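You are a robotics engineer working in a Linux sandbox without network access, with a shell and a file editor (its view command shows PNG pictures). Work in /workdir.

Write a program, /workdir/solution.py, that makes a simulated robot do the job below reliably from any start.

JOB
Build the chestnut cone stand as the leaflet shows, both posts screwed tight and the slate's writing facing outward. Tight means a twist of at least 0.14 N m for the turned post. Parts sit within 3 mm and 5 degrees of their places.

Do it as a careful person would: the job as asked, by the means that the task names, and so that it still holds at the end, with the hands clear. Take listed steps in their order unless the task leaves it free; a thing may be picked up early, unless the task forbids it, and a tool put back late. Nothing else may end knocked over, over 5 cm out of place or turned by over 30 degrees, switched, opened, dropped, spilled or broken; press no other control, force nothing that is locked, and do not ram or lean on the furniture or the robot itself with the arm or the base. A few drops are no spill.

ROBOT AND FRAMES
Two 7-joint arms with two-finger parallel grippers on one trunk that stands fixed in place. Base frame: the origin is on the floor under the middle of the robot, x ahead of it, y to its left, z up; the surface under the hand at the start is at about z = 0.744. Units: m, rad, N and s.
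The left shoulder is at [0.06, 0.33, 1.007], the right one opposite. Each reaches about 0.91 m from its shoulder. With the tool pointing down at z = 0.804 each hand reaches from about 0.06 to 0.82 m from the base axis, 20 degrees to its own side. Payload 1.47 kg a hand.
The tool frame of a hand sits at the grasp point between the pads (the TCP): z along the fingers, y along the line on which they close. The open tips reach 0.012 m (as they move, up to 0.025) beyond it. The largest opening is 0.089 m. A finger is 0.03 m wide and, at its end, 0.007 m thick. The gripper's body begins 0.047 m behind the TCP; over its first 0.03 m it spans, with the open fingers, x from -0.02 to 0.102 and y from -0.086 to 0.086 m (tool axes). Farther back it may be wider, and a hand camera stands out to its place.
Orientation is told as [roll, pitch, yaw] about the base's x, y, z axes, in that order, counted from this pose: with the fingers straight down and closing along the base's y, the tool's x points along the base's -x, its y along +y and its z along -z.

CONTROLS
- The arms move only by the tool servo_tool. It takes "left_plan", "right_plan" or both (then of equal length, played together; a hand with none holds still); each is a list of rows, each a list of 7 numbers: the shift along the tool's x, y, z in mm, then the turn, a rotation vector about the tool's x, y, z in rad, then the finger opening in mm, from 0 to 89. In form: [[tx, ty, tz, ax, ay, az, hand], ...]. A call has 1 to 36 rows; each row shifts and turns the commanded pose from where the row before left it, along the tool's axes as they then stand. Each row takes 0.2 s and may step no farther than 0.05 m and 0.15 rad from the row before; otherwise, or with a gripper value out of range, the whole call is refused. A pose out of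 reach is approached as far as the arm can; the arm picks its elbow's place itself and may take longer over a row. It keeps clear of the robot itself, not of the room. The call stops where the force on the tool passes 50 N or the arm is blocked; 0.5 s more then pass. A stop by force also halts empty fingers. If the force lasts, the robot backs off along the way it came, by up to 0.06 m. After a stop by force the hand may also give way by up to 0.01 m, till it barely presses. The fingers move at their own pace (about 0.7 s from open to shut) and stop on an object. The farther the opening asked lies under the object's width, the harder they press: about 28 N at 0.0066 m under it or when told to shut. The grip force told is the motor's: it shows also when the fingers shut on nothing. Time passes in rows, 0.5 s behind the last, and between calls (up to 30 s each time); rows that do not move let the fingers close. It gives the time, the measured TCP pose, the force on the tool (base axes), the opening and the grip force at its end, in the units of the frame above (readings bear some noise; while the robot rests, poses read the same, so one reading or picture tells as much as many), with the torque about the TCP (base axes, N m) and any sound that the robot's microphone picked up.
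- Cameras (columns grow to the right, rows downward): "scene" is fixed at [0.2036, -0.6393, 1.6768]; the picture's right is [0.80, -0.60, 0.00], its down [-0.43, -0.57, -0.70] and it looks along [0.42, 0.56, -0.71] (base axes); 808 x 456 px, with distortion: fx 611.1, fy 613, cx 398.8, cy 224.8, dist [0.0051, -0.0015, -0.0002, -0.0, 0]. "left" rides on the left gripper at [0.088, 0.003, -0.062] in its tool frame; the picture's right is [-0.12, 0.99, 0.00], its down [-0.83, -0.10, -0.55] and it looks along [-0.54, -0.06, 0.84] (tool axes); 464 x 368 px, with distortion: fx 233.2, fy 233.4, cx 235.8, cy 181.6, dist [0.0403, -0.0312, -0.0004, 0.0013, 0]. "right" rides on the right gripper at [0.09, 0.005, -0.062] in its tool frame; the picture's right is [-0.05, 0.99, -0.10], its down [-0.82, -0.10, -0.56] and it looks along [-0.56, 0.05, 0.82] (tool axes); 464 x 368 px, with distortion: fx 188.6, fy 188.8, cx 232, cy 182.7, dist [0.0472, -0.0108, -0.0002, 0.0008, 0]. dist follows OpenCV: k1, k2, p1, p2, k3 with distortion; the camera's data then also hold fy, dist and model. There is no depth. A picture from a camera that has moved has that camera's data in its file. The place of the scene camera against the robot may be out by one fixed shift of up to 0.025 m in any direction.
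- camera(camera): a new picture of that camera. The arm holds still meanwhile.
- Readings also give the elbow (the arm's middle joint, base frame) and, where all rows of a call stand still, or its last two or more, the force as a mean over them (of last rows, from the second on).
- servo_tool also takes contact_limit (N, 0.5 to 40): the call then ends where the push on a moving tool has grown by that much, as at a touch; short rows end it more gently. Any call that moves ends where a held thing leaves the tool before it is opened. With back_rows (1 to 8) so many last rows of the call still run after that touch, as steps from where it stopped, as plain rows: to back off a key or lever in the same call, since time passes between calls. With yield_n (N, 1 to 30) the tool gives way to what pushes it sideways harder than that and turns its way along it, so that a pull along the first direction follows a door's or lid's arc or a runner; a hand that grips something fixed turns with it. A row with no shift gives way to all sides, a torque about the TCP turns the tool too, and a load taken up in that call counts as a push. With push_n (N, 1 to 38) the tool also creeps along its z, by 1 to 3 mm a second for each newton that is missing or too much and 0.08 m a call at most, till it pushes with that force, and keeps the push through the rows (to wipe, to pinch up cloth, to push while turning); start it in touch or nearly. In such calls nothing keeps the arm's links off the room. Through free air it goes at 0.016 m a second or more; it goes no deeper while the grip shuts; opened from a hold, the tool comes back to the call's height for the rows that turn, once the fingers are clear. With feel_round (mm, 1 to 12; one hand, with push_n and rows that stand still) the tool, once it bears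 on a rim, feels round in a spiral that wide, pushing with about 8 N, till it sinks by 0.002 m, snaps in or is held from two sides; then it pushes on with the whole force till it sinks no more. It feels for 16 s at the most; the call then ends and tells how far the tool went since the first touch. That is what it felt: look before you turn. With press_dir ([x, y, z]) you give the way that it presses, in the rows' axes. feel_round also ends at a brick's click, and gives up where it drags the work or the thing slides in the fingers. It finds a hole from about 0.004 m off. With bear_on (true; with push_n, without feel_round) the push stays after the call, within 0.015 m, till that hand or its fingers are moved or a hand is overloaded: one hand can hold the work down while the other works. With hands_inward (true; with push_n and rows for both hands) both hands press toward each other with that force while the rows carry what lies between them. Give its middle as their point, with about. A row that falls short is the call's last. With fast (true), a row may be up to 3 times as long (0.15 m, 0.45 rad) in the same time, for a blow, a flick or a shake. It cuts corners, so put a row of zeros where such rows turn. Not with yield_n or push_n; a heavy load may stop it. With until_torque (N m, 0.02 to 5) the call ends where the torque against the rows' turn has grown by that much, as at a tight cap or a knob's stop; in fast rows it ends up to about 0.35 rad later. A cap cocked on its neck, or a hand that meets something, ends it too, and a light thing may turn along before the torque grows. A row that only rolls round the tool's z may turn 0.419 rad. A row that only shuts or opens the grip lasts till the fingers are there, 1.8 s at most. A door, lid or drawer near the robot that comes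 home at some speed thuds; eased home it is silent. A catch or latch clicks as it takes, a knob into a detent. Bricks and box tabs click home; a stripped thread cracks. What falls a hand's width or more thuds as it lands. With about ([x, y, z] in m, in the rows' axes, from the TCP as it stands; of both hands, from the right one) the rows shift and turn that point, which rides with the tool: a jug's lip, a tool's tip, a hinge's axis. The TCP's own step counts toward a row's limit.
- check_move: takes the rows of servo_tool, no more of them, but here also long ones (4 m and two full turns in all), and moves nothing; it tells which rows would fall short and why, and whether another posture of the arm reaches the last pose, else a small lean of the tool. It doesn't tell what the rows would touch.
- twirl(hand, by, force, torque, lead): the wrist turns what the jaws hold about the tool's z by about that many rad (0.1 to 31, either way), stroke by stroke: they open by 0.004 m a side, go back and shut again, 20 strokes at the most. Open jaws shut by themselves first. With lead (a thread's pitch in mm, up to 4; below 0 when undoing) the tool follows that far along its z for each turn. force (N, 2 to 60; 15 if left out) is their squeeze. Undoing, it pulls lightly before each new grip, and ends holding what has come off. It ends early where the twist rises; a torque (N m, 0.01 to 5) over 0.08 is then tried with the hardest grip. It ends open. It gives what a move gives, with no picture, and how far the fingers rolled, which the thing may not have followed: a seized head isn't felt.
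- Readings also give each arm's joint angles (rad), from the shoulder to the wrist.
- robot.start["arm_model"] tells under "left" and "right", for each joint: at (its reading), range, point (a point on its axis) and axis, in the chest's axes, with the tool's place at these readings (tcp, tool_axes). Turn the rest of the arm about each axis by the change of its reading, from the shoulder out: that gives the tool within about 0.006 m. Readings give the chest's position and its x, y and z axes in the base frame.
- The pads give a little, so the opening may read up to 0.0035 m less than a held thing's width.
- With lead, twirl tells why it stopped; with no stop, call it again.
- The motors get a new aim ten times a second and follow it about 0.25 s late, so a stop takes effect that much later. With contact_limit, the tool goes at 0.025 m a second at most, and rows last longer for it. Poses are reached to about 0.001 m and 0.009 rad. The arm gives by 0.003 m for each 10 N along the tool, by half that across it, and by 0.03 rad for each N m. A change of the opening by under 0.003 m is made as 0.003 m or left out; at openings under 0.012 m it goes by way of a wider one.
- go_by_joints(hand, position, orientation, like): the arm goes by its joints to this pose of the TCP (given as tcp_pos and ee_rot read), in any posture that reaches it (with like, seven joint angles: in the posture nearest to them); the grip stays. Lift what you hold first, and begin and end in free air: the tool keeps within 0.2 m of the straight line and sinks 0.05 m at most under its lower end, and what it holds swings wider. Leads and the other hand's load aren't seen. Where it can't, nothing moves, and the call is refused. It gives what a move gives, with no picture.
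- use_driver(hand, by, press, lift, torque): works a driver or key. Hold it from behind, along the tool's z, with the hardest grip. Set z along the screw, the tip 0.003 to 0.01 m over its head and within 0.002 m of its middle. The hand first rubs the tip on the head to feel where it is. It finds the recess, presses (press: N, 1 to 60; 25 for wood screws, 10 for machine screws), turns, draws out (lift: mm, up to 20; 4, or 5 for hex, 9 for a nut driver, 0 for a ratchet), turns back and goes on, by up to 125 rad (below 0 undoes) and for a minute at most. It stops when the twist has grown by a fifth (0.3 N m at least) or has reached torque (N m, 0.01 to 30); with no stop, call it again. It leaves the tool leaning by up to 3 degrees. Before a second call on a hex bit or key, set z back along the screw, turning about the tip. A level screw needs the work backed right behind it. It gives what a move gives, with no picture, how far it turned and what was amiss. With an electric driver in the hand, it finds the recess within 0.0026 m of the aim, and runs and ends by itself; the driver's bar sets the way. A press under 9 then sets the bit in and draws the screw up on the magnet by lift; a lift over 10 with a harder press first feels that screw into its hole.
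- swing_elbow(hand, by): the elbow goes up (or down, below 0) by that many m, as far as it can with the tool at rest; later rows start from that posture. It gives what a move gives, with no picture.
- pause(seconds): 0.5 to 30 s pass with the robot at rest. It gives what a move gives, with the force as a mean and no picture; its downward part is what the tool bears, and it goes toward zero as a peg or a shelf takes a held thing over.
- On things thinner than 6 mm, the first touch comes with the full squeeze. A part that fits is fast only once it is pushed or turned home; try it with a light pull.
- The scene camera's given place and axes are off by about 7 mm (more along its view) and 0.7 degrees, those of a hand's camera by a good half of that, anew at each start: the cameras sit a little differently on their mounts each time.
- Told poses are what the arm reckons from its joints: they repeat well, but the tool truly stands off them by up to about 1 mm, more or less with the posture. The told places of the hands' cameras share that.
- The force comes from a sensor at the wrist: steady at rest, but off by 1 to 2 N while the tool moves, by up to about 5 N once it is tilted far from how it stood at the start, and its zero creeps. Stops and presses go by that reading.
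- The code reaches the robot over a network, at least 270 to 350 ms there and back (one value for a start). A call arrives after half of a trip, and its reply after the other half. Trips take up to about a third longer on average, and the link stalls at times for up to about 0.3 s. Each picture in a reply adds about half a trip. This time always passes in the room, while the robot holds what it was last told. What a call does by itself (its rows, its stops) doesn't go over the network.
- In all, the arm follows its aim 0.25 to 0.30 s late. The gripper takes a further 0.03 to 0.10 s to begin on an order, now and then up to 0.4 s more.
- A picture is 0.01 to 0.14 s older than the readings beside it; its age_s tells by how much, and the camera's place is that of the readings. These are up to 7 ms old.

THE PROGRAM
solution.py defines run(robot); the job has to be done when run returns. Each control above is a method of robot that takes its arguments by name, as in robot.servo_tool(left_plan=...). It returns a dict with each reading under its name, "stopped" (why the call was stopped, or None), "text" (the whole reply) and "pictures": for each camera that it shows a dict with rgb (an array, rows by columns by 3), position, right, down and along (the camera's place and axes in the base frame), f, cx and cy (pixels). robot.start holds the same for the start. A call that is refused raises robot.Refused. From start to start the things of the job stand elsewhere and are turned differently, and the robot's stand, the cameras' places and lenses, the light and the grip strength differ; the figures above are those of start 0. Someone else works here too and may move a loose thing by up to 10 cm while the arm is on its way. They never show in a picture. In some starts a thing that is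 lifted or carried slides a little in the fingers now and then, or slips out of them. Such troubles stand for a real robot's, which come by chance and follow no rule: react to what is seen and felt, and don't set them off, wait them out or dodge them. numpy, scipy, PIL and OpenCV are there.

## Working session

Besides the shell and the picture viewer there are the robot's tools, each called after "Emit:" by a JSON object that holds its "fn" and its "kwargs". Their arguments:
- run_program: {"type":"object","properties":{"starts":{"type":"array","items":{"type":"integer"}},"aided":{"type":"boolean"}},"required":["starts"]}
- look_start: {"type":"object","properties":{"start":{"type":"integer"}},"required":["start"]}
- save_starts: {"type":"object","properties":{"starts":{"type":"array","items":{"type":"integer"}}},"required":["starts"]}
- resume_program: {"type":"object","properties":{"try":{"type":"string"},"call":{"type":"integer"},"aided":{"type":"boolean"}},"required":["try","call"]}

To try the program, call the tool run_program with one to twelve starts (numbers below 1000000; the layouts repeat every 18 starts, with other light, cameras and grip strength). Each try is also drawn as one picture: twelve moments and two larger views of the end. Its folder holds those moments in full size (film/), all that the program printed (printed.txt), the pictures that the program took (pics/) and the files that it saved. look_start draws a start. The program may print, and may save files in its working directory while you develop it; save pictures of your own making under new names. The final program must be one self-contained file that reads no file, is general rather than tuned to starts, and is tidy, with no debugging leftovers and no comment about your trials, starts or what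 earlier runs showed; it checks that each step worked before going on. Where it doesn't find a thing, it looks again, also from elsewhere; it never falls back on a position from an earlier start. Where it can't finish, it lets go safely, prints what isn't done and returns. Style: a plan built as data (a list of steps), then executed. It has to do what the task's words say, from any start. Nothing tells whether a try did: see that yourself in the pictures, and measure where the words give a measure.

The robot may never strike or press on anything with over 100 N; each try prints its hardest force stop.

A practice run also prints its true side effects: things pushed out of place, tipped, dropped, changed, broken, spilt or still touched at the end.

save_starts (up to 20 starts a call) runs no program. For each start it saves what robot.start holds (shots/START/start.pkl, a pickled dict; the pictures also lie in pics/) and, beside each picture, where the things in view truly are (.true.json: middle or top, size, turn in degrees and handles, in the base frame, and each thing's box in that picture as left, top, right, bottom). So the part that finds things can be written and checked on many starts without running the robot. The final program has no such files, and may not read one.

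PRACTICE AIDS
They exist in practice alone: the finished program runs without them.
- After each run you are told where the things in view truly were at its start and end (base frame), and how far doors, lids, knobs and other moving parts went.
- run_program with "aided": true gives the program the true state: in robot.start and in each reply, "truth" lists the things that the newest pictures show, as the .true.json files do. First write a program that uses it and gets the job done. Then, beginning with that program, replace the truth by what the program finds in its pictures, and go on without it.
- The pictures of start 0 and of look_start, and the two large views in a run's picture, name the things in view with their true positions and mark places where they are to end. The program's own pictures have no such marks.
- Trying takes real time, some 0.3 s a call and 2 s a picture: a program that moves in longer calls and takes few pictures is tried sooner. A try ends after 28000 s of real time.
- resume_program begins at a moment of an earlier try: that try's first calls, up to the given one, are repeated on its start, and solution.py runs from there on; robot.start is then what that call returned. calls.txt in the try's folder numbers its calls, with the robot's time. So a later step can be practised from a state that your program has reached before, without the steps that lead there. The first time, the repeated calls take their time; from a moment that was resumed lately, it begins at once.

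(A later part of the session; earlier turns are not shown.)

View /workdir/pics/m0.png

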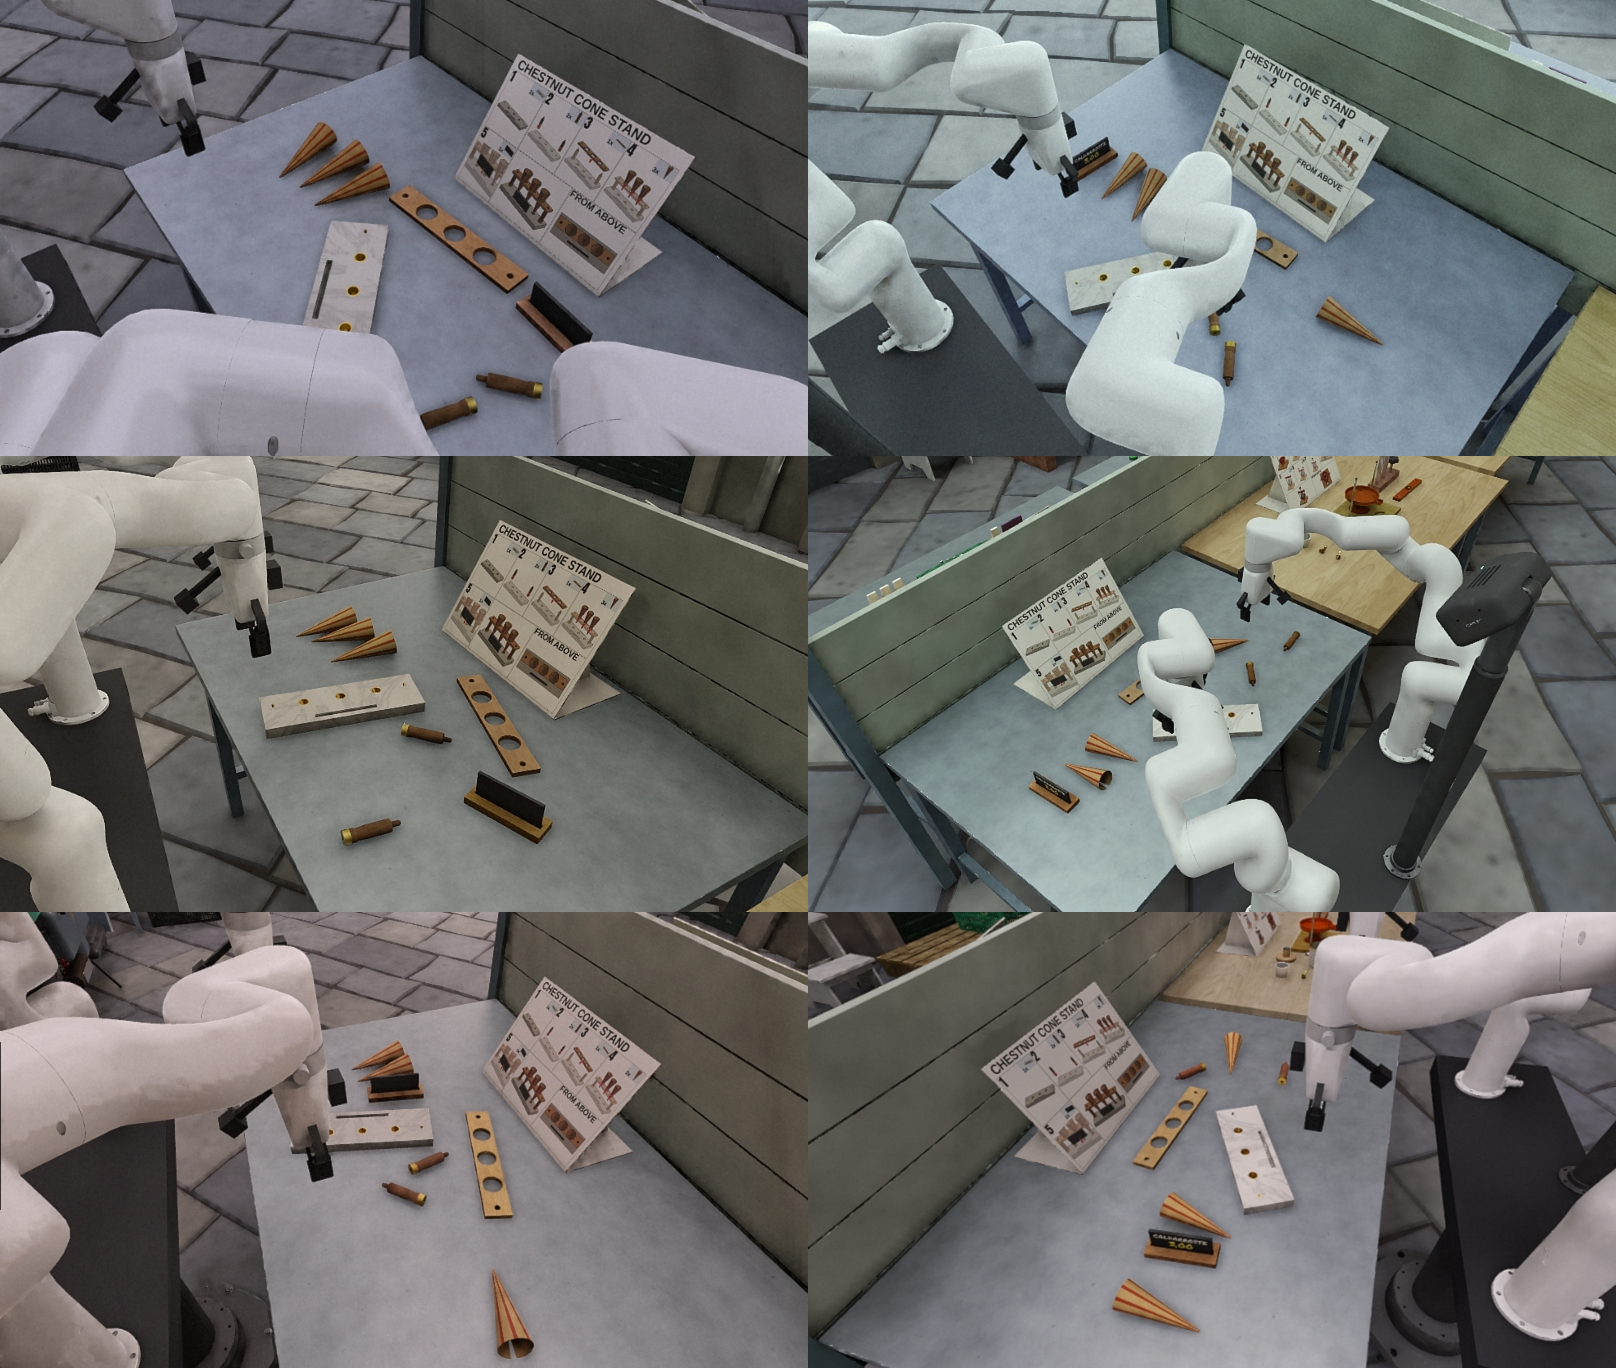

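View /workdir/pics/m1.png

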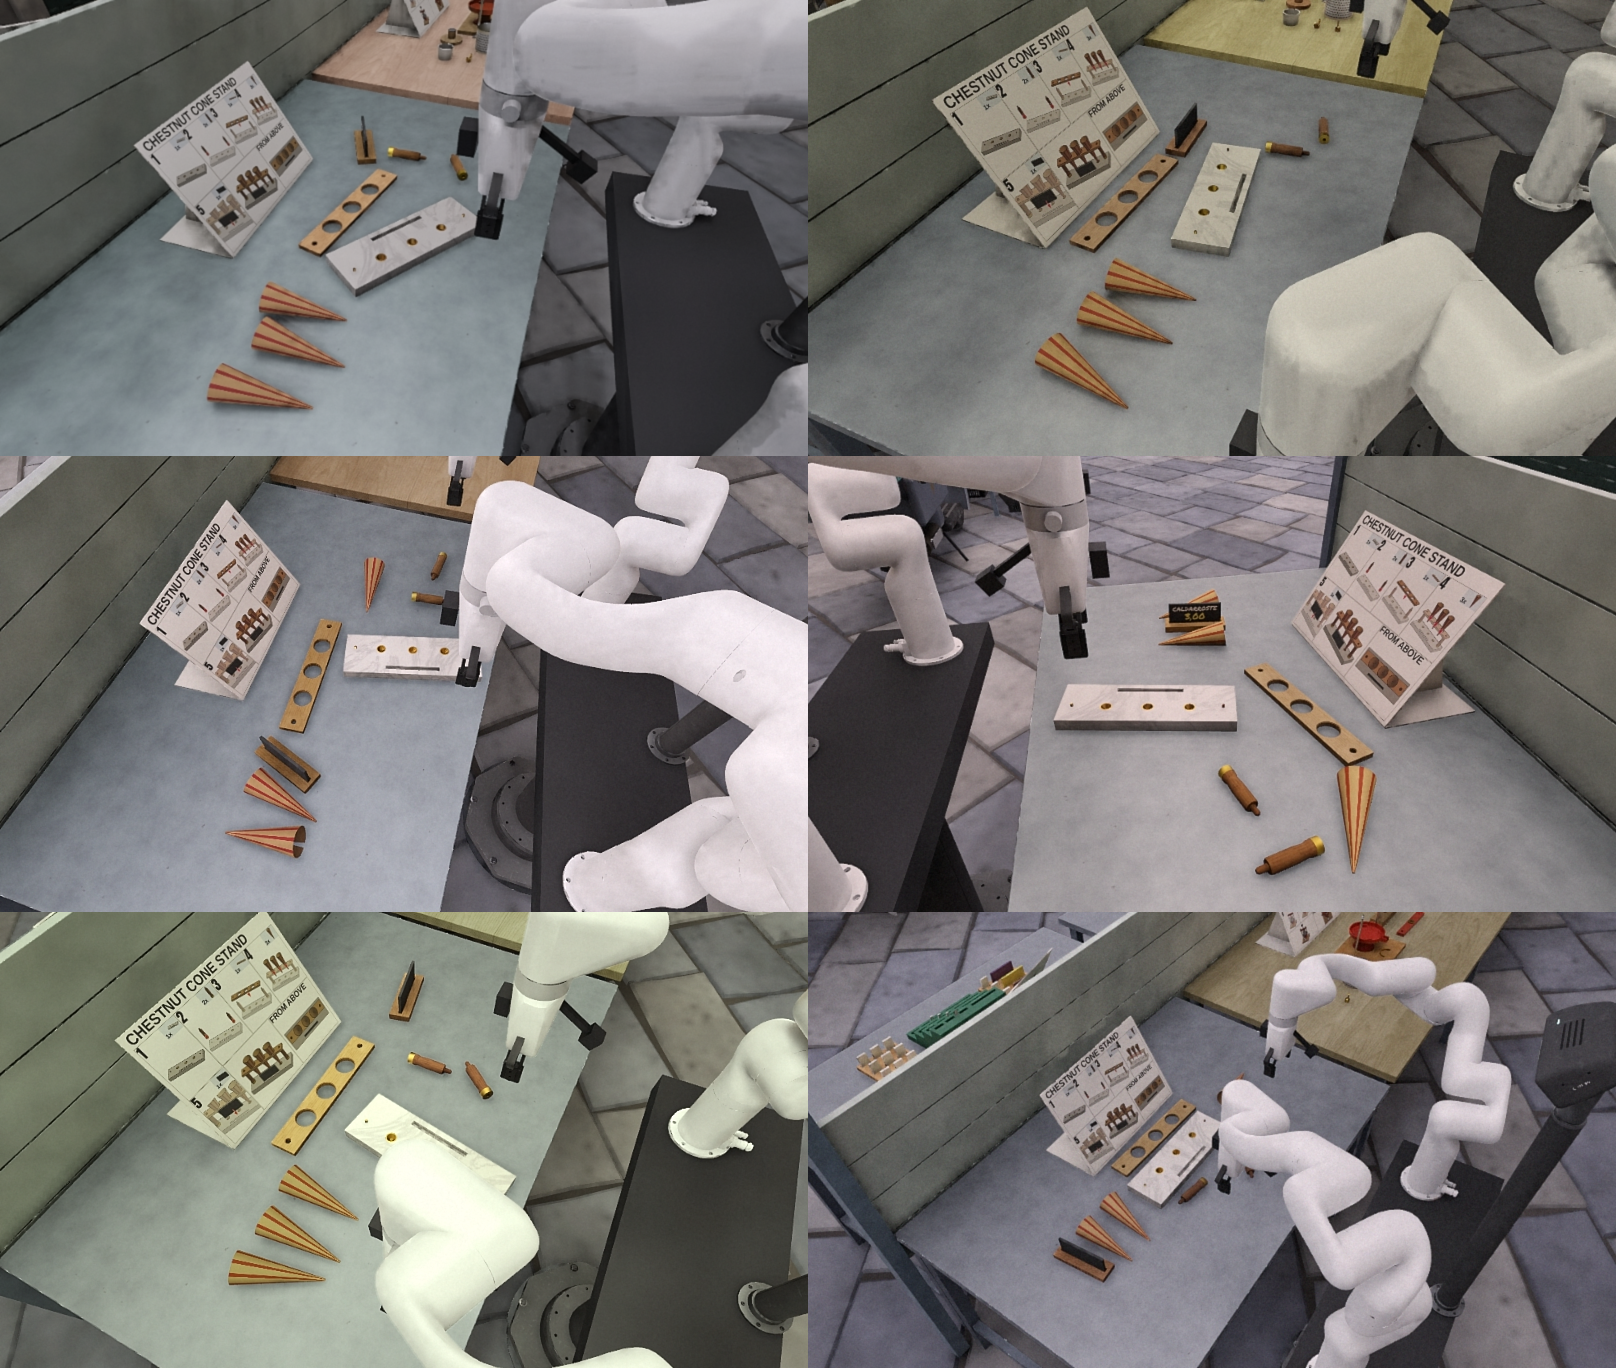

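View /workdir/pics/m2.png

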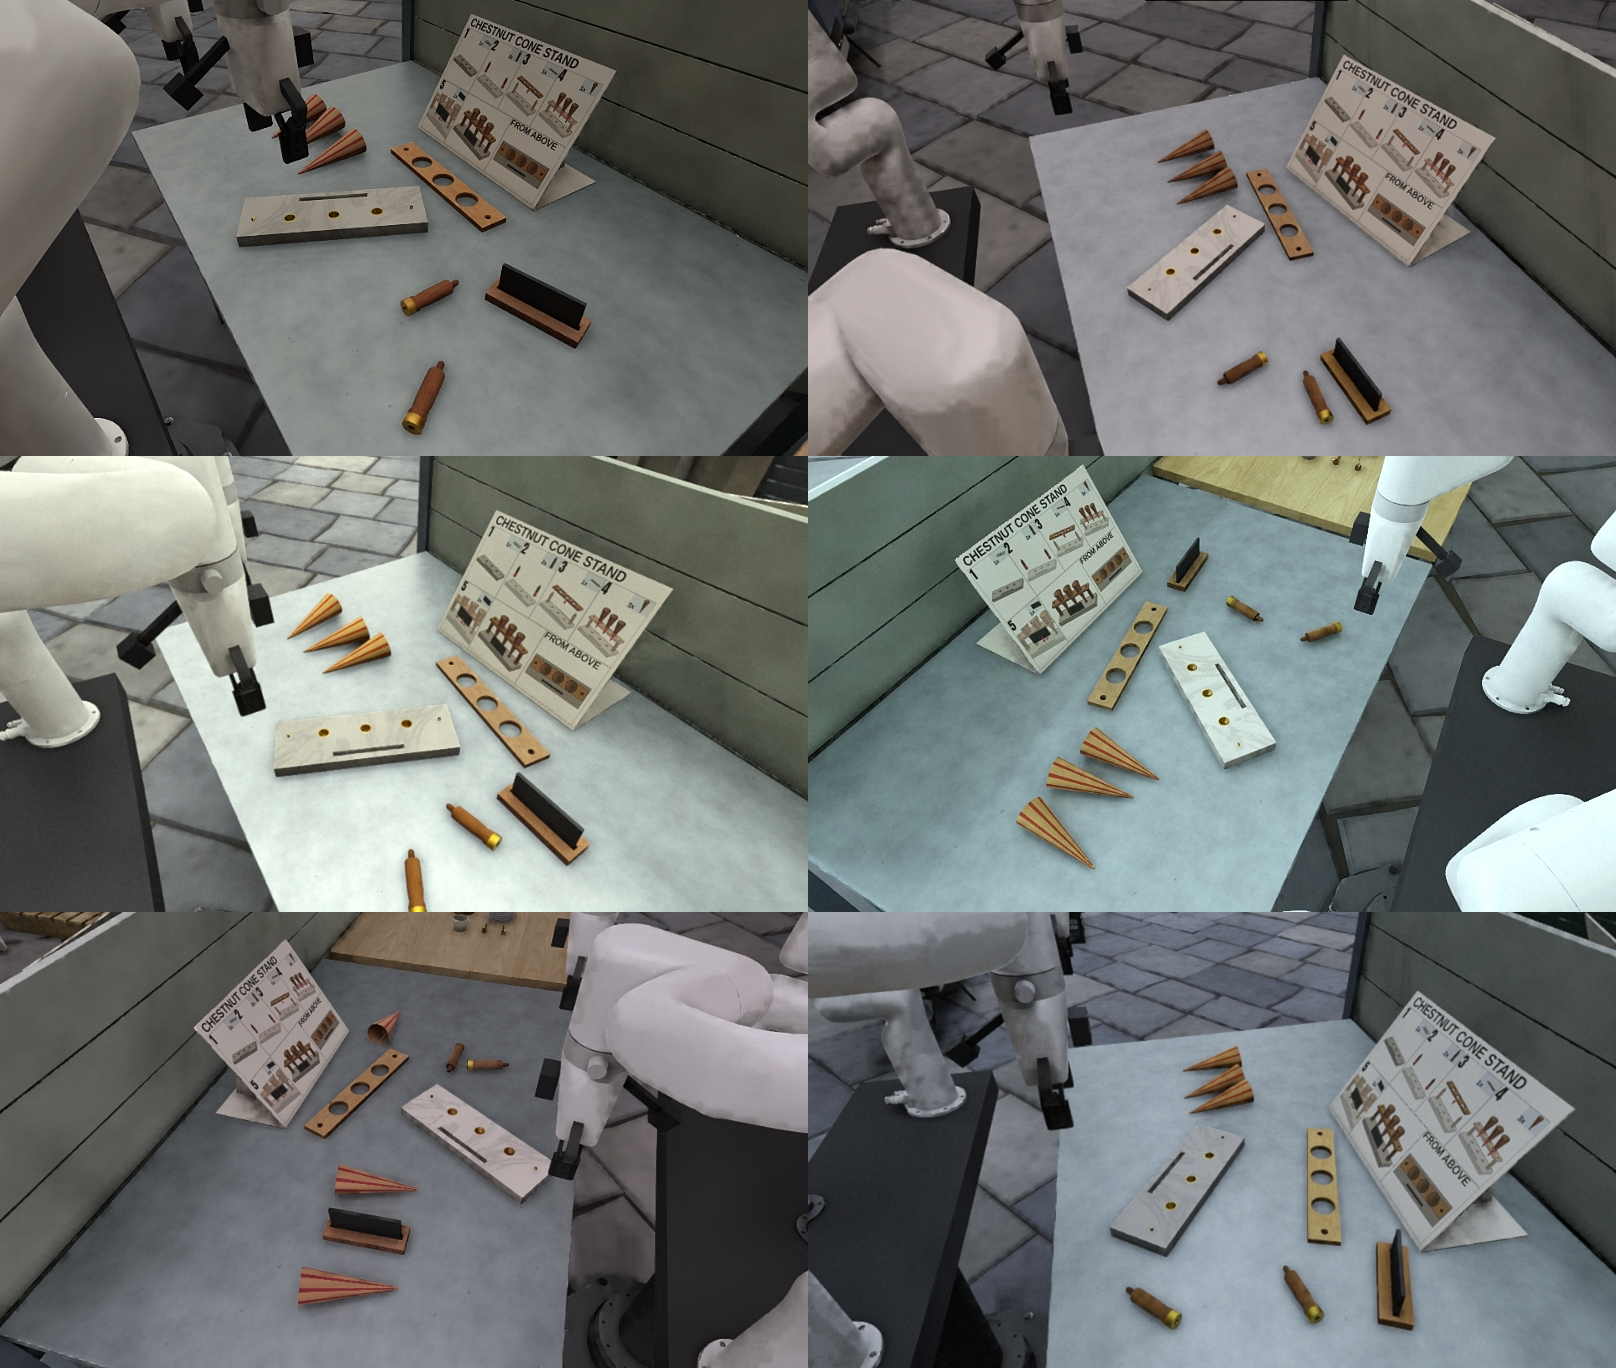

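```bash
cd /workdir; python3 -c "
import pickle,numpy as np
np.set_printoptions(precision=3,suppress=True,linewidth=200)
for s in range(18):
    d=pickle.load(open(f'shots/{s}/start.pkl','rb'))
    p=d['pictures']
    print(s,d['left_tcp_pos'],d['right_tcp_pos'],d['chest position'],'scene',p['scene']['position'],p['scene']['f'],p['scene']['rgb'].shape[:2],'f',p['left']['f'],p['right']['f'],p['left']['rgb'].shape[:2])
    print('    ',d['left_joint angles'],d['right_joint angles'], p['left']['position']-d['left_tcp_pos'],p['left']['along'],p['right']['position']-d['right_tcp_pos'],p['right']['along'])
"
```

```text
0 [0.4137, 0.2074, 1.0662] [0.4627, -0.653, 1.0914] [0.0, 0.0001, 1.0069] scene [ 0.204 -0.639  1.677] 611.1 (456, 808) f 233.2 188.6 (368, 464)
     [1.244, -0.503, -0.71, 2.098, -0.323, 1.445, -2.501] [-0.227, 0.155, -0.503, 1.517, 0.075, 1.489, 2.412] [-0.089  0.003  0.06 ] [ 0.544 -0.063 -0.837] [-0.09   0.004  0.062] [ 0.563  0.054 -0.824]
1 [0.4007, 0.2313, 1.0426] [0.4366, -0.155, 1.0511] [0.0001, 0.0, 1.0068] scene [ 0.063 -0.564  1.9  ] 614.5 (456, 808) f 193.8 217.6 (368, 464)
     [1.213, -0.602, -0.714, 2.217, -0.386, 1.417, -2.487] [1.148, -0.278, -0.625, 2.028, -0.168, 1.342, -2.562] [-0.086 -0.001  0.06 ] [ 0.487  0.019 -0.873] [-0.095  0.     0.067] [ 0.489 -0.013 -0.872]
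2 [0.4637, 0.2649, 0.9804] [0.3851, -0.0742, 1.0629] [-0.0001, -0.0001, 1.0071] scene [ 0.198 -0.961  1.587] 614.5 (456, 808) f 221.6 213.3 (368, 464)
     [1.203, -0.375, -0.935, 2.213, -0.325, 1.178, -2.71] [0.733, -0.222, -0.059, 1.998, -0.012, 1.365, -2.461] [-0.09   0.005  0.064] [ 0.456 -0.039 -0.889] [-0.088 -0.003  0.068] [ 0.461 -0.059 -0.885]
3 [0.4209, 0.192, 1.0876] [0.5714, -0.3089, 0.9985] [0.0002, 0.0001, 1.007] scene [-0.187  0.864  2.117] 608.4 (456, 808) f 201.8 248.4 (368, 464)
     [1.443, -0.511, -0.82, 1.993, -0.367, 1.52, -2.429] [1.979, -0.749, -1.524, 1.752, -0.754, 1.471, -2.574] [-0.089  0.002  0.06 ] [ 0.529  0.031 -0.848] [-0.086  0.004  0.063] [ 0.523  0.032 -0.852]
4 [0.4524, 0.1, 1.0526] [0.4512, -0.2537, 1.0019] [0.0002, 0.0, 1.007] scene [ 0.404 -0.746  1.479] 453.9 (456, 808) f 208.4 218.1 (368, 464)
     [0.527, -0.084, 0.003, 1.888, 0.0, 1.335, -2.611] [1.559, -0.709, -1.079, 2.168, -0.621, 1.396, -2.416] [-0.086 -0.001  0.062] [ 0.469  0.032 -0.882] [-0.091 -0.001  0.061] [ 0.496  0.048 -0.867]
5 [0.4809, 0.1836, 0.9914] [0.4549, -0.1977, 1.0821] [-0.0001, 0.0001, 1.007] scene [0.489 0.804 1.494] 428.2 (456, 808) f 212.2 202.7 (368, 464)
     [0.712, -0.103, -0.363, 2.077, -0.038, 1.159, -2.779] [1.635, -0.508, -1.019, 1.913, -0.428, 1.518, -2.438] [-0.09  -0.005  0.063] [ 0.582  0.013 -0.813] [-0.095  0.001  0.064] [ 0.549 -0.027 -0.836]
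6 [0.4299, 0.1716, 1.0554] [0.4159, -0.2033, 1.0911] [0.0002, 0.0, 1.007] scene [0.424 0.698 1.469] 478.2 (456, 808) f 201.7 232.7 (368, 464)
     [1.283, -0.372, -0.737, 2.051, -0.251, 1.377, -2.512] [1.599, -0.66, -0.881, 1.993, -0.492, 1.604, -2.323] [-0.092 -0.003  0.06 ] [ 0.528 -0.052 -0.848] [-0.093 -0.007  0.068] [ 0.466 -0.018 -0.885]
7 [0.3055, 0.647, 0.9943] [0.4425, -0.1354, 1.0575] [-0.0, -0.0001, 1.0071] scene [0.266 0.871 1.545] 573.4 (456, 808) f 231.0 211.0 (368, 464)
     [-0.319, -0.291, -0.538, 2.218, -0.157, 1.178, 2.367] [1.129, -0.208, -0.593, 1.962, -0.119, 1.356, -2.567] [-0.084 -0.003  0.061] [ 0.56  -0.067 -0.826] [-0.089 -0.005  0.062] [ 0.47  -0.046 -0.881]
8 [0.3794, 0.0997, 1.0868] [0.4589, -0.3768, 1.0525] [0.0001, -0.0001, 1.0071] scene [0.422 0.534 1.664] 436.1 (456, 808) f 242.9 197.6 (368, 464)
     [0.876, -0.295, -0.211, 1.993, -0.061, 1.436, -2.459] [1.37, -0.796, -1.042, 2.019, -0.667, 1.592, -2.662] [-0.087  0.005  0.065] [ 0.546 -0.041 -0.837] [-0.091 -0.005  0.065] [ 0.451  0.066 -0.89 ]
9 [0.4146, 0.2063, 1.0371] [0.4309, -0.1693, 1.0281] [0.0, -0.0002, 1.0073] scene [ 0.486 -0.813  1.383] 501.8 (456, 808) f 235.5 207.6 (368, 464)
     [1.243, -0.506, -0.733, 2.18, -0.337, 1.363, -2.496] [1.154, -0.323, -0.651, 2.121, -0.202, 1.286, -2.555] [-0.093  0.004  0.062] [ 0.543 -0.055 -0.838] [-0.09  -0.006  0.061] [ 0.561  0.047 -0.827]
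10 [0.4594, 0.2721, 1.0153] [0.4498, -0.1093, 1.0506] [-0.0, -0.0001, 1.0069] scene [0.382 0.436 1.68 ] 476.3 (456, 808) f 219.0 241.5 (368, 464)
     [1.255, -0.464, -0.939, 2.145, -0.384, 1.306, -2.665] [0.585, -0.108, -0.065, 1.92, -0.007, 1.33, -2.62] [-0.087  0.003  0.062] [ 0.457  0.051 -0.888] [-0.091 -0.004  0.065] [ 0.52   0.041 -0.853]
11 [0.4494, 0.1112, 1.004] [0.5391, -0.3001, 1.0031] [-0.0, 0.0, 1.007] scene [0.058 0.923 2.168] 614.5 (456, 808) f 239.0 237.0 (368, 464)
     [0.597, -0.098, -0.082, 2.042, -0.009, 1.197, -2.621] [1.895, -0.88, -1.344, 1.855, -0.85, 1.56, -2.454] [-0.093  0.001  0.066] [ 0.448 -0.043 -0.893] [-0.09  -0.002  0.061] [ 0.575  0.007 -0.818]
12 [0.4329, 0.1641, 1.0135] [0.4181, -0.2685, 1.0535] [-0.0, 0.0001, 1.007] scene [ 0.214 -0.801  1.363] 485.8 (456, 808) f 230.6 214.2 (368, 464)
     [0.883, -0.257, -0.419, 2.15, -0.11, 1.229, -2.628] [1.454, -0.792, -0.892, 2.14, -0.588, 1.567, -2.402] [-0.091  0.005  0.063] [ 0.564  0.057 -0.824] [-0.087 -0.007  0.061] [ 0.554 -0.07  -0.829]
13 [0.4338, 0.2317, 1.0743] [0.3974, -0.5461, 1.0738] [-0.0001, -0.0, 1.007] scene [ 0.501 -0.774  1.61 ] 569.3 (456, 808) f 209.7 251.5 (368, 464)
     [0.667, -0.335, -0.34, 2.049, -0.112, 1.41, -2.782] [-0.796, -0.271, 0.195, 2.009, 0.052, 1.398, 2.525] [-0.092  0.004  0.065] [ 0.453  0.041 -0.891] [-0.091  0.002  0.064] [ 0.54  -0.062 -0.839]
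14 [0.4576, 0.2748, 1.0013] [0.3783, -0.103, 1.0656] [-0.0001, -0.0001, 1.007] scene [ 0.328 -0.591  1.47 ] 457.5 (456, 808) f 192.1 241.5 (368, 464)
     [1.546, -0.745, -1.098, 2.157, -0.656, 1.419, -2.442] [0.941, -0.312, -0.272, 2.065, -0.086, 1.379, -2.443] [-0.095 -0.     0.066] [ 0.445  0.038 -0.895] [-0.084  0.006  0.063] [ 0.589  0.051 -0.807]
15 [0.3318, 0.6241, 1.0222] [0.3749, -0.1128, 1.067] [0.0001, 0.0, 1.0069] scene [0.303 0.681 1.709] 587.0 (456, 808) f 233.5 200.7 (368, 464)
     [-0.689, -0.264, -0.12, 2.154, -0.033, 1.25, 2.346] [0.935, -0.342, -0.276, 2.082, -0.093, 1.389, -2.45] [-0.092  0.006  0.061] [ 0.556  0.028 -0.831] [-0.086  0.001  0.061] [ 0.587  0.024 -0.809]
16 [0.3965, 0.2386, 1.0606] [0.4386, -0.1479, 1.0662] [0.0001, -0.0002, 1.0068] scene [0.439 0.709 1.546] 482.8 (456, 808) f 249.8 258.1 (368, 464)
     [1.204, -0.625, -0.695, 2.18, -0.386, 1.477, -2.491] [1.14, -0.251, -0.607, 1.969, -0.145, 1.382, -2.567] [-0.087  0.005  0.061] [ 0.525  0.045 -0.85 ] [-0.086  0.004  0.064] [ 0.475 -0.062 -0.878]
17 [0.4207, 0.1918, 1.0987] [0.4116, -0.2113, 1.0466] [0.0001, -0.0002, 1.007] scene [ 0.498 -0.801  1.427] 492.2 (456, 808) f 240.7 239.6 (368, 464)
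     [1.445, -0.506, -0.812, 1.96, -0.36, 1.548, -2.436] [1.552, -0.709, -0.899, 2.142, -0.536, 1.501, -2.309] [-0.089  0.002  0.063] [ 0.574  0.033 -0.818] [-0.096 -0.001  0.067] [ 0.483 -0.06  -0.874]
```

```bash
mkdir -p /workdir/dev; cd /workdir; cat > dev/base.py <<'EOF'
import time, pickle
import numpy as np
from scipy.spatial.transform import Rotation as Rot
R0 = np.diag([-1.0, 1.0, -1.0])
def unit(v):
    v = np.asarray(v, float); return v/np.linalg.norm(v)
def rot_of(rpy): return Rot.from_euler('xyz', rpy).as_matrix() @ R0
def rpy_of(R): return Rot.from_matrix(R @ R0.T).as_euler('xyz')
def rv(v): return Rot.from_rotvec(v).as_matrix()
class Bot:
    def __init__(s, robot):
        s.r = robot; s.last = robot.start; s.open = {'left': 89., 'right': 89.}
        s.mount = {}
        for h in ('left', 'right'):
            if h in robot.start['pictures']:
                c = robot.start['pictures'][h]; p, R = s.pose(h)
                s.mount[h] = (R.T @ (c['position']-p), R.T @ np.c_[c['right'], c['down'], c['along']])
    def pose(s, h): return np.array(s.last[h+'_tcp_pos']), rot_of(s.last[h+'_ee_rot'])
    def rows(s, h, p1, R1, step=0.045, turn=0.14, op=None):
        p, R = s.pose(h)
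        w = Rot.from_matrix(R.T @ R1).as_rotvec()
        n = max(1, int(np.ceil(max(np.linalg.norm(p1-p)/step, np.linalg.norm(w)/turn))))
        if op is not None: s.open[h] = op
        out = []
        for i in range(n):
            Ri = R @ rv(w*i/n)
            out.append([float(x) for x in list(Ri.T @ (p1-p)/n*1000)+list(w/n)+[s.open[h]]])
        return out
    def move(s, h, p1, R1=None, step=0.045, turn=0.14, op=None, **kw):
        if R1 is None: R1 = s.pose(h)[1]
        p1 = np.asarray(p1, float)
        rows = s.rows(h, p1, R1, step, turn, op)
        for i in range(0, len(rows), 36):
            t = time.time()
            s.last = s.r.servo_tool(**{h+'_plan': rows[i:i+36]}, **kw)
            if s.last['stopped']: break
        p, R = s.pose(h)
        print('move', h, p1.round(4), 'err mm', ((p-p1)*1000).round(1), 'rad', Rot.from_matrix(R @ R1.T).as_rotvec().round(3), s.last['stopped'], 'F', s.last[h+'_wrist_force'], 'w', s.last[h+'_gripper_width'], s.last[h+'_finger_force'], 'clk', s.last['clock'], 'real %.1f' % (time.time()-t), list(s.last['pictures']))
        return s.last
    def grip(s, h, op):
        s.open[h] = op
        s.last = s.r.servo_tool(**{h+'_plan': [[0, 0, 0, 0, 0, 0, float(op)]]})
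        print('grip', h, op, s.last[h+'_gripper_width'], s.last[h+'_finger_force'], s.last['stopped'], 'F', s.last[h+'_wrist_force'], s.last[h+'_tcp_pos'])
    def look(s, h, target, dist, R):
        t, C = s.mount[h]
        along = R @ C[:, 2]
        s.move(h, np.asarray(target)-along*dist-R @ t, R)
        return s.snap(h)
    def snap(s, cam):
        t = time.time()
        r = s.r.camera(camera=cam)
        print('snap', cam, '%.1f' % (time.time()-t))
        return r
EOF
cat dev/base.py > solution.py; cat >> solution.py <<'EOF'
def run(robot):
    b = Bot(robot)
    print(robot.start['truth'])
    print([a for a in dir(robot) if not a.startswith('_')])
    r = b.move('left', [0.5, 0.15, 1.0])
    print(r['text']); print(r.keys())
    r = b.look('left', [0.97, 0.05, 0.90], 0.33, rot_of([0, -0.6, 0]))
    print(r['text']); print(r.keys()); print(r.get('truth'))
    b.look('left', [0.97, 0.07, 0.92], 0.24, rot_of([0, -0.7, 0]))
    b.look('left', [0.97, -0.08, 0.92], 0.24, rot_of([0, -0.7, 0]))
    b.look('left', [0.99, -0.08, 1.0], 0.24, rot_of([0, -0.7, 0]))
    b.look('left', [0.99, 0.07, 1.0], 0.24, rot_of([0, -0.7, 0]))
    b.look('left', [0.76, 0.3, 0.76], 0.24, rot_of([0, 0, 0]))
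    b.look('left', [0.60, -0.015, 0.76], 0.30, rot_of([0, 0.3, -0.6]))
    b.look('left', [0.68, 0.08, 0.78], 0.17, rot_of([0, 0, 0]))
    b.move('left', [0.45, 0.3, 1.0], rot_of([0, 0, 0]))
    b.look('right', [0.64, -0.32, 0.76], 0.3, rot_of([0, 0, 0]))
    b.look('right', [0.58, -0.313, 0.76], 0.17, rot_of([0, 0, 0]))
    b.look('right', [0.56, -0.313, 0.76], 0.2, rot_of([0, -0.5, 1.2]))
    b.move('right', [0.6, -0.3, 0.95], rot_of([0, 0, 0]))
    b.look('right', [0.86, -0.3, 0.80], 0.22, rot_of([0, -0.2, 0]))
    b.snap('scene')
EOF
```

```text
(no output)
```

Emit:
{"fn": "run_program", "kwargs": {"starts": [0], "aided": true}}

```text
start 0: the program ran to its end; ended at 43 s after 28 calls; force stops 0; side effects: none; picture: runs/002_start0/film.png
truly, at the start (base frame, m): marble foot middle [0.563, -0.015, 0.761], turned -133.0 degrees; holed rail middle [0.832, -0.015, 0.751], turned 95.0 degrees; paper cone middle [0.73, 0.222, 0.76], turned 78.0 degrees; paper cone middle [0.736, 0.307, 0.76], turned 88.0 degrees; paper cone middle [0.712, 0.391, 0.76], turned 106.0 degrees; price slate middle [0.829, -0.302, 0.782], turned 88.0 degrees; turned post middle [0.677, -0.335, 0.757], turned 129.0 degrees; turned post middle [0.555, -0.313, 0.757], turned 163.0 degrees
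truly, at the end (base frame, m): marble foot middle [0.563, -0.015, 0.761], turned -133.0 degrees; holed rail middle [0.832, -0.015, 0.751], turned 95.0 degrees; paper cone middle [0.73, 0.222, 0.76], turned 78.0 degrees; paper cone middle [0.736, 0.307, 0.76], turned 88.0 degrees; paper cone middle [0.712, 0.391, 0.76], turned 106.0 degrees; price slate middle [0.829, -0.302, 0.782], turned 88.0 degrees; turned post middle [0.677, -0.335, 0.757], turned 129.0 degrees; turned post middle [0.555, -0.313, 0.757], turned 163.0 degrees; slate holder middle [0.829, -0.302, 0.753], turned -92.0 degrees; cone stand leaflet middle [1.047, -0.088, 0.878], turned -90.0 degrees
': 0, 'foot_top_z': [0.75, 0.814]}, {'name': 'turned post', 'centre': [0.677, -0.335, 0.757], 'size': [0.027, 0.027, 0.108], 'yaw': 129.0, 'tilt': 91, 'foot_top_z': [0.743, 0.772]}, {'name': 'turned post', 'centre': [0.555, -0.313, 0.757], 'size': [0.027, 0.027, 0.108], 'yaw': 163.0, 'tilt': 91, 'foot_top_z': [0.743, 0.772]}, {'name': 'cone stand leaflet', 'centre': [1.047, -0.088, 0.878], 'size': [0.424, 0.195, 0.268], 'yaw': -90.0, 'tilt': 0, 'foot_top_z': [0.744, 1.012]}]
move left [0.8473 0.0825 1.0004] err mm [-0.2 -0.3 -0.7] rad [-0.002  0.    -0.003] None F [0.0, 0.6, -0.8] w 0.0889 0.1 clk 7.1 real 1.0 []
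snap left 0.6
move left [ 0.8473 -0.0675  1.0004] err mm [-0.1 98.4 -1.1] rad [-0.001 -0.002 -0.003] None F [0.2, 0.8, -0.8] w 0.0889 0.0 clk 9.1 real 1.1 []
snap left 0.6
move left [ 0.8673 -0.0675  1.0804] err mm [-20.6  97.  -79.9] rad [-0.001 -0.002 -0.003] None F [0.0, 0.5, -0.6] w 0.0889 0.1 clk 11.4 real 1.3 []
snap left 0.8
move left [0.8673 0.0825 1.0804] err mm [-17.8 -39.5 -62.6] rad [-0.005 -0.007 -0.005] None F [0.0, 0.5, -0.8] w 0.0889 0.0 clk 13.3 real 1.0 []
snap left 0.6
move left [0.7179 0.3125 0.9006] err mm [-1.2 -1.9  1.8] rad [-0.    -0.002 -0.002] None F [0.0, -0.8, 0.5] w 0.0889 0.0 clk 16.4 real 2.0 []
snap left 0.7
move left [0.5969 0.007  0.9643] err mm [12.9 31.5 -8.8] rad [-0.007 -0.032  0.063] None F [0.3, 0.1, 0.0] w 0.0889 0.0 clk 19.5 real 2.1 []
snap left 0.7
move left [0.676  0.0881 0.862 ] err mm [-0.7 -0.1  0.6] rad [-0.004 -0.     0.002] None F [0.1, 0.0, 0.4] w 0.0889 0.0 clk 21.9 real 1.4 []
snap left 0.8
move left [0.45 0.3  1.  ] err mm [ 0.1 -0.9  0.2] rad [-0.002 -0.003 -0.   ] None F [0.0, 0.1, 0.3] w 0.0889 0.1 clk 25.3 real 1.9 []
move right [ 0.5613 -0.3402  0.9458] err mm [ 0.1 -1.2  0.2] rad [0. 0. 0.] None F [-0.1, -0.3, 0.3] w 0.0889 0.0 clk 28.6 real 2.2 []
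snap right 0.9
move right [ 0.5745 -0.3263  0.8386] err mm [0.7 1.  0.6] rad [ 0.    -0.002  0.   ] None F [-0.4, -0.1, 0.0] w 0.0889 0.0 clk 31.4 real 1.5 []
snap right 0.6
move right [ 0.5488 -0.3829  0.84  ] err mm [0.8 0.6 0.2] rad [-0.005 -0.003  0.006] None F [0.4, -1.1, 1.1] w 0.0889 0.1 clk 34.8 real 2.0 []
snap right 1.6
move right [ 0.6  -0.3   0.95] err mm [ 0.4 -2.3  0.4] rad [ 0.006  0.004 -0.005] None F [-0.3, -0.2, 0.3] w 0.0889 0.1 clk 39.0 real 2.4 []
move right [ 0.8032 -0.3159  0.9108] err mm [-0.5  1.3  0.5] rad [ 0.    -0.002  0.   ] None F [-0.3, 0.3, -0.4] w 0.0889 0.0 clk 41.7 real 1.8 []
snap right 0.8
snap scene 1.0
```

```bash
cd /workdir/runs/002_start0; ls . pics; cut -c1-900 printed.txt | head -60 | tail -n +2; cat calls.txt | cut -c1-200 | head -8
cat > /workdir/dev/mont.py <<'EOF'
import sys,cv2,numpy as np
out=sys.argv[1]; cols=int(sys.argv[2]); sc=float(sys.argv[3]); fs=sys.argv[4:]
ims=[]
for f in fs:
    im=cv2.imread(f)
    if 'scene' not in f and im.shape[:2]==(368,464): im=im[::-1,::-1].copy()
    im=cv2.resize(im,None,fx=sc,fy=sc,interpolation=cv2.INTER_CUBIC if sc>1 else cv2.INTER_AREA)
    cv2.putText(im,f.split('/')[-1][:-4],(3,12),0,0.45,(0,255,255),1)
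    ims.append(im)
H=max(i.shape[0] for i in ims);W=max(i.shape[1] for i in ims)
rows=(len(ims)+cols-1)//cols
M=np.zeros((rows*H,cols*W,3),np.uint8)
for k,i in enumerate(ims): M[k//cols*H:k//cols*H+i.shape[0],k%cols*W:k%cols*W+i.shape[1]]=i
cv2.imwrite(out,M)
EOF
python3 /workdir/dev/mont.py /workdir/pics/a.png 4 1 $(ls pics/*.png | grep -v 000_ | grep -v scene)
```

```text
.:
calls.txt
film
film.png
pics
printed.txt
solution.py

pics:
000_left.json
000_left.png
000_right.json
000_right.png
000_scene.json
000_scene.png
004_left.json
004_left.png
006_left.json
006_left.png
008_left.json
008_left.png
011_left.json
011_left.png
013_left.json
013_left.png
015_left.json
015_left.png
018_left.json
018_left.png
021_left.json
021_left.png
025_right.json
025_right.png
027_right.json
027_right.png
030_right.json
030_right.png
034_right.json
034_right.png
035_scene.json
035_scene.png
['Refused', 'start']
move left [0.5  0.15 1.  ] err mm [ 0.1 -0.1  0.1] rad [0. 0. 0.] None F [-0.1, -0.1, 0.1] w 0.0889 0.0 clk 2.1 real 1.4 []
clock: 2.1
left_tcp_pos: [0.5001, 0.1499, 1.0001]
left_ee_rot: [0.001, 0.0, 0.0]
left_wrist_force: [-0.1, -0.1, 0.1]
left_torque: [0.02, -0.01, 0.0]
left_gripper_width: 0.0889
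left_finger_force: 0.0
left_joint angles: [1.354, 0.0, -0.965, 1.944, 0.0, 1.197, -2.754]
left_elbow: [0.1089, 0.3099, 1.3]
right_tcp_pos: [0.4625, -0.6533, 1.0914]
right_ee_rot: [0.0, 0.0, 0.0]
right_wrist_force: [-0.2, 0.0, 0.4]
right_torque: [0.01, -0.02, 0.01]
right_gripper_width: 0.0889
right_finger_force: 0.1
right_joint angles: [-0.227, 0.155, -0.503, 1.517, 0.075, 1.489, 2.41]
right_elbow: [0.143, -0.3752, 1.289]
left joints allow a turn about the tool's z of: [0.175, -5.76]
chest position: [0.0, 0.0001, 1.0069]
chest axes: [[1.0, 0.0, 0.0], [0.0, 1.0, 0.0], [0.0, 0.0, 1.0]]
dict_keys(['stopped', 'text', 'clock', 'left_tcp_pos', 'left_ee_rot', 'left_wrist_force', 'left_torque', 'left_gripper_width', 'left_finger_force', 'left_joint angles', 'left_elbow', 'right_tcp_pos', 'right_ee_rot', 'right_wrist_force', 'right_torque', 'right_gripper_width', 'right_finger_force', 'right_joint angles', 'right_elbow', "left joints allow a turn about the tool's z of", 'chest position', 'chest axes', 'truth', 'pictures'])
move left [0.773  0.0683 1.0268] err mm [-0.2 -1.   0.9] rad [0.002 0.003 0.001] None F [-0.2, 0.5, -0.7] w 0.0889 0.0 clk 5.2 real 1.9 []
snap left 0.9
taken
dict_keys(['stopped', 'text', 'taken', 'truth', 'pictures'])
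[{'name': 'marble foot', 'centre': [0.563, -0.015, 0.761], 'size': [0.358, 0.121, 0.034], 'yaw': -133.0, 'tilt': 0, 'foot_top_z': [0.744, 0.778]}, {'name': 'holed rail', 'centre': [0.832, -0.015, 0.751], 'size': [0.347, 0.061, 0.013], 'yaw': 95.0, 'tilt': 0, 'foot_top_z': [0.744, 0.757]}, {'name': 'paper cone', 'centre': [0.73, 0.222, 0.76], 'size': [0.061, 0.061, 0.168], 'yaw': 78.0, 'tilt': 80, 'foot_top_z': [0.716, 0.804]}, {'name': 'paper cone', 'centre': [0.736, 0.307, 0.76], 'size': [0.061, 0.061, 0.168], 'yaw': 88.0, 'tilt': 80, 'foot_top_z': [0.716, 0.804]}, {'name': 'paper cone', 'centre': [0.712, 0.391, 0.76], 'size': [0.061, 0.061, 0.168], 'yaw': 106.0, 'tilt': 80, 'foot_top_z': [0.716, 0.804]}, {'name': 'price slate', 'centre': [0.829, -0.302, 0.782], 'size': [0.137, 0.007, 0.063], 'yaw': 88.0, 'tilt': 0, 'foot_top_z': [0.75, 0.814]}, {'name': 'turned post', 'centre': [0.677,
move left [0.8473 0.0825 1.0004] err mm [-0.2 -0.3 -0.7] rad [-0.002  0.    -0.003] None F [0.0, 0.6, -0.8] w 0.0889 0.1 clk 7.1 real 1.0 []
snap left 0.6
move left [ 0.8473 -0.0675  1.0004] err mm [-0.1 98.4 -1.1] rad [-0.001 -0.002 -0.003] None F [0.2, 0.8, -0.8] w 0.0889 0.0 clk 9.1 real 1.1 []
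snap left 0.6
move left [ 0.8673 -0.0675  1.0804] err mm [-20.6  97.  -79.9] rad [-0.001 -0.002 -0.003] None F [0.0, 0.5, -0.6] w 0.0889 0.1 clk 11.4 real 1.3 []
snap left 0.8
move left [0.8673 0.0825 1.0804] err mm [-17.8 -39.5 -62.6] rad [-0.005 -0.007 -0.005] None F [0.0, 0.5, -0.8] w 0.0889 0.0 clk 13.3 real 1.0 []
snap left 0.6
move left [0.7179 0.3125 0.9006] err mm [-1.2 -1.9  1.8] rad [-0.    -0.002 -0.002] None F [0.0, -0.8, 0.5] w 0.0889 0.0 clk 16.4 real 2.0 []
snap left 0.7
move left [0.5969 0.007  0.9643] err mm [12.9 31.5 -8.8] rad [-0.007 -0.032  0.063] None F [0.3, 0.1, 0.0] w 0.0889 0.0 clk 19.5 real 2.1 []
snap left 0.7
move left [0.676  0.0881 0.862 ] err mm [-0.7 -0.1  0.6] rad [-0.004 -0.     0.002] None F [0.1, 0.0, 0.4] w 0.0889 0.0 clk 21.9 real 1.4 []
snap left 0.8
move left [0.45 0.3  1.  ] err mm [ 0.1 -0.9  0.2] rad [-0.002 -0.003 -0.   ] None F [0.0, 0.1, 0.3] w 0.0889 0.1 clk 25.3 real 1.9 []
move right [ 0.5613 -0.3402  0.9458] err mm [ 0.1 -1.2  0.2] rad [0. 0. 0.] None F [-0.1, -0.3, 0.3] w 0.0889 0.0 clk 28.6 real 2.2 []
snap right 0.9
move right [ 0.5745 -0.3263  0.8386] err mm [0.7 1.  0.6] rad [ 0.    -0.002  0.   ] None F [-0.4, -0.1, 0.0] w 0.0889 0.0 clk 31.4 real 1.5 []
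snap right 0.6
move right [ 0.5488 -0.3829  0.84  ] err mm [0.8 0.6 0.2] rad [-0.005 -0.003  0.006] None F [0.4, -1.1, 1.1] w 0.0889 0.1 clk 34.8 real 2.0 []
snap right 1.6
move right [ 0.6  -0.3   0.95] err mm [ 0.4 -2.3  0.4] rad [ 0.006  0.004 -0.005] None F [-0.3, -0.2, 0.3] w 0.0889 0.1 clk 39.0 real 2.4 []
move right [ 0.8032 -0.3159  0.9108] err mm [-0.5  1.3  0.5] rad [ 0.    -0.002  0.   ] None F [-0.3, 0.3, -0.4] w 0.0889 0.0 clk 41.7 real 1.8 []
snap right 0.8
snap scene 1.0
1 2.1 s servo_tool
2 5.2 s servo_tool
3 5.5 s camera
4 7.1 s servo_tool
5 7.5 s camera
6 9.1 s servo_tool
7 9.4 s camera
8 11.4 s servo_tool
```

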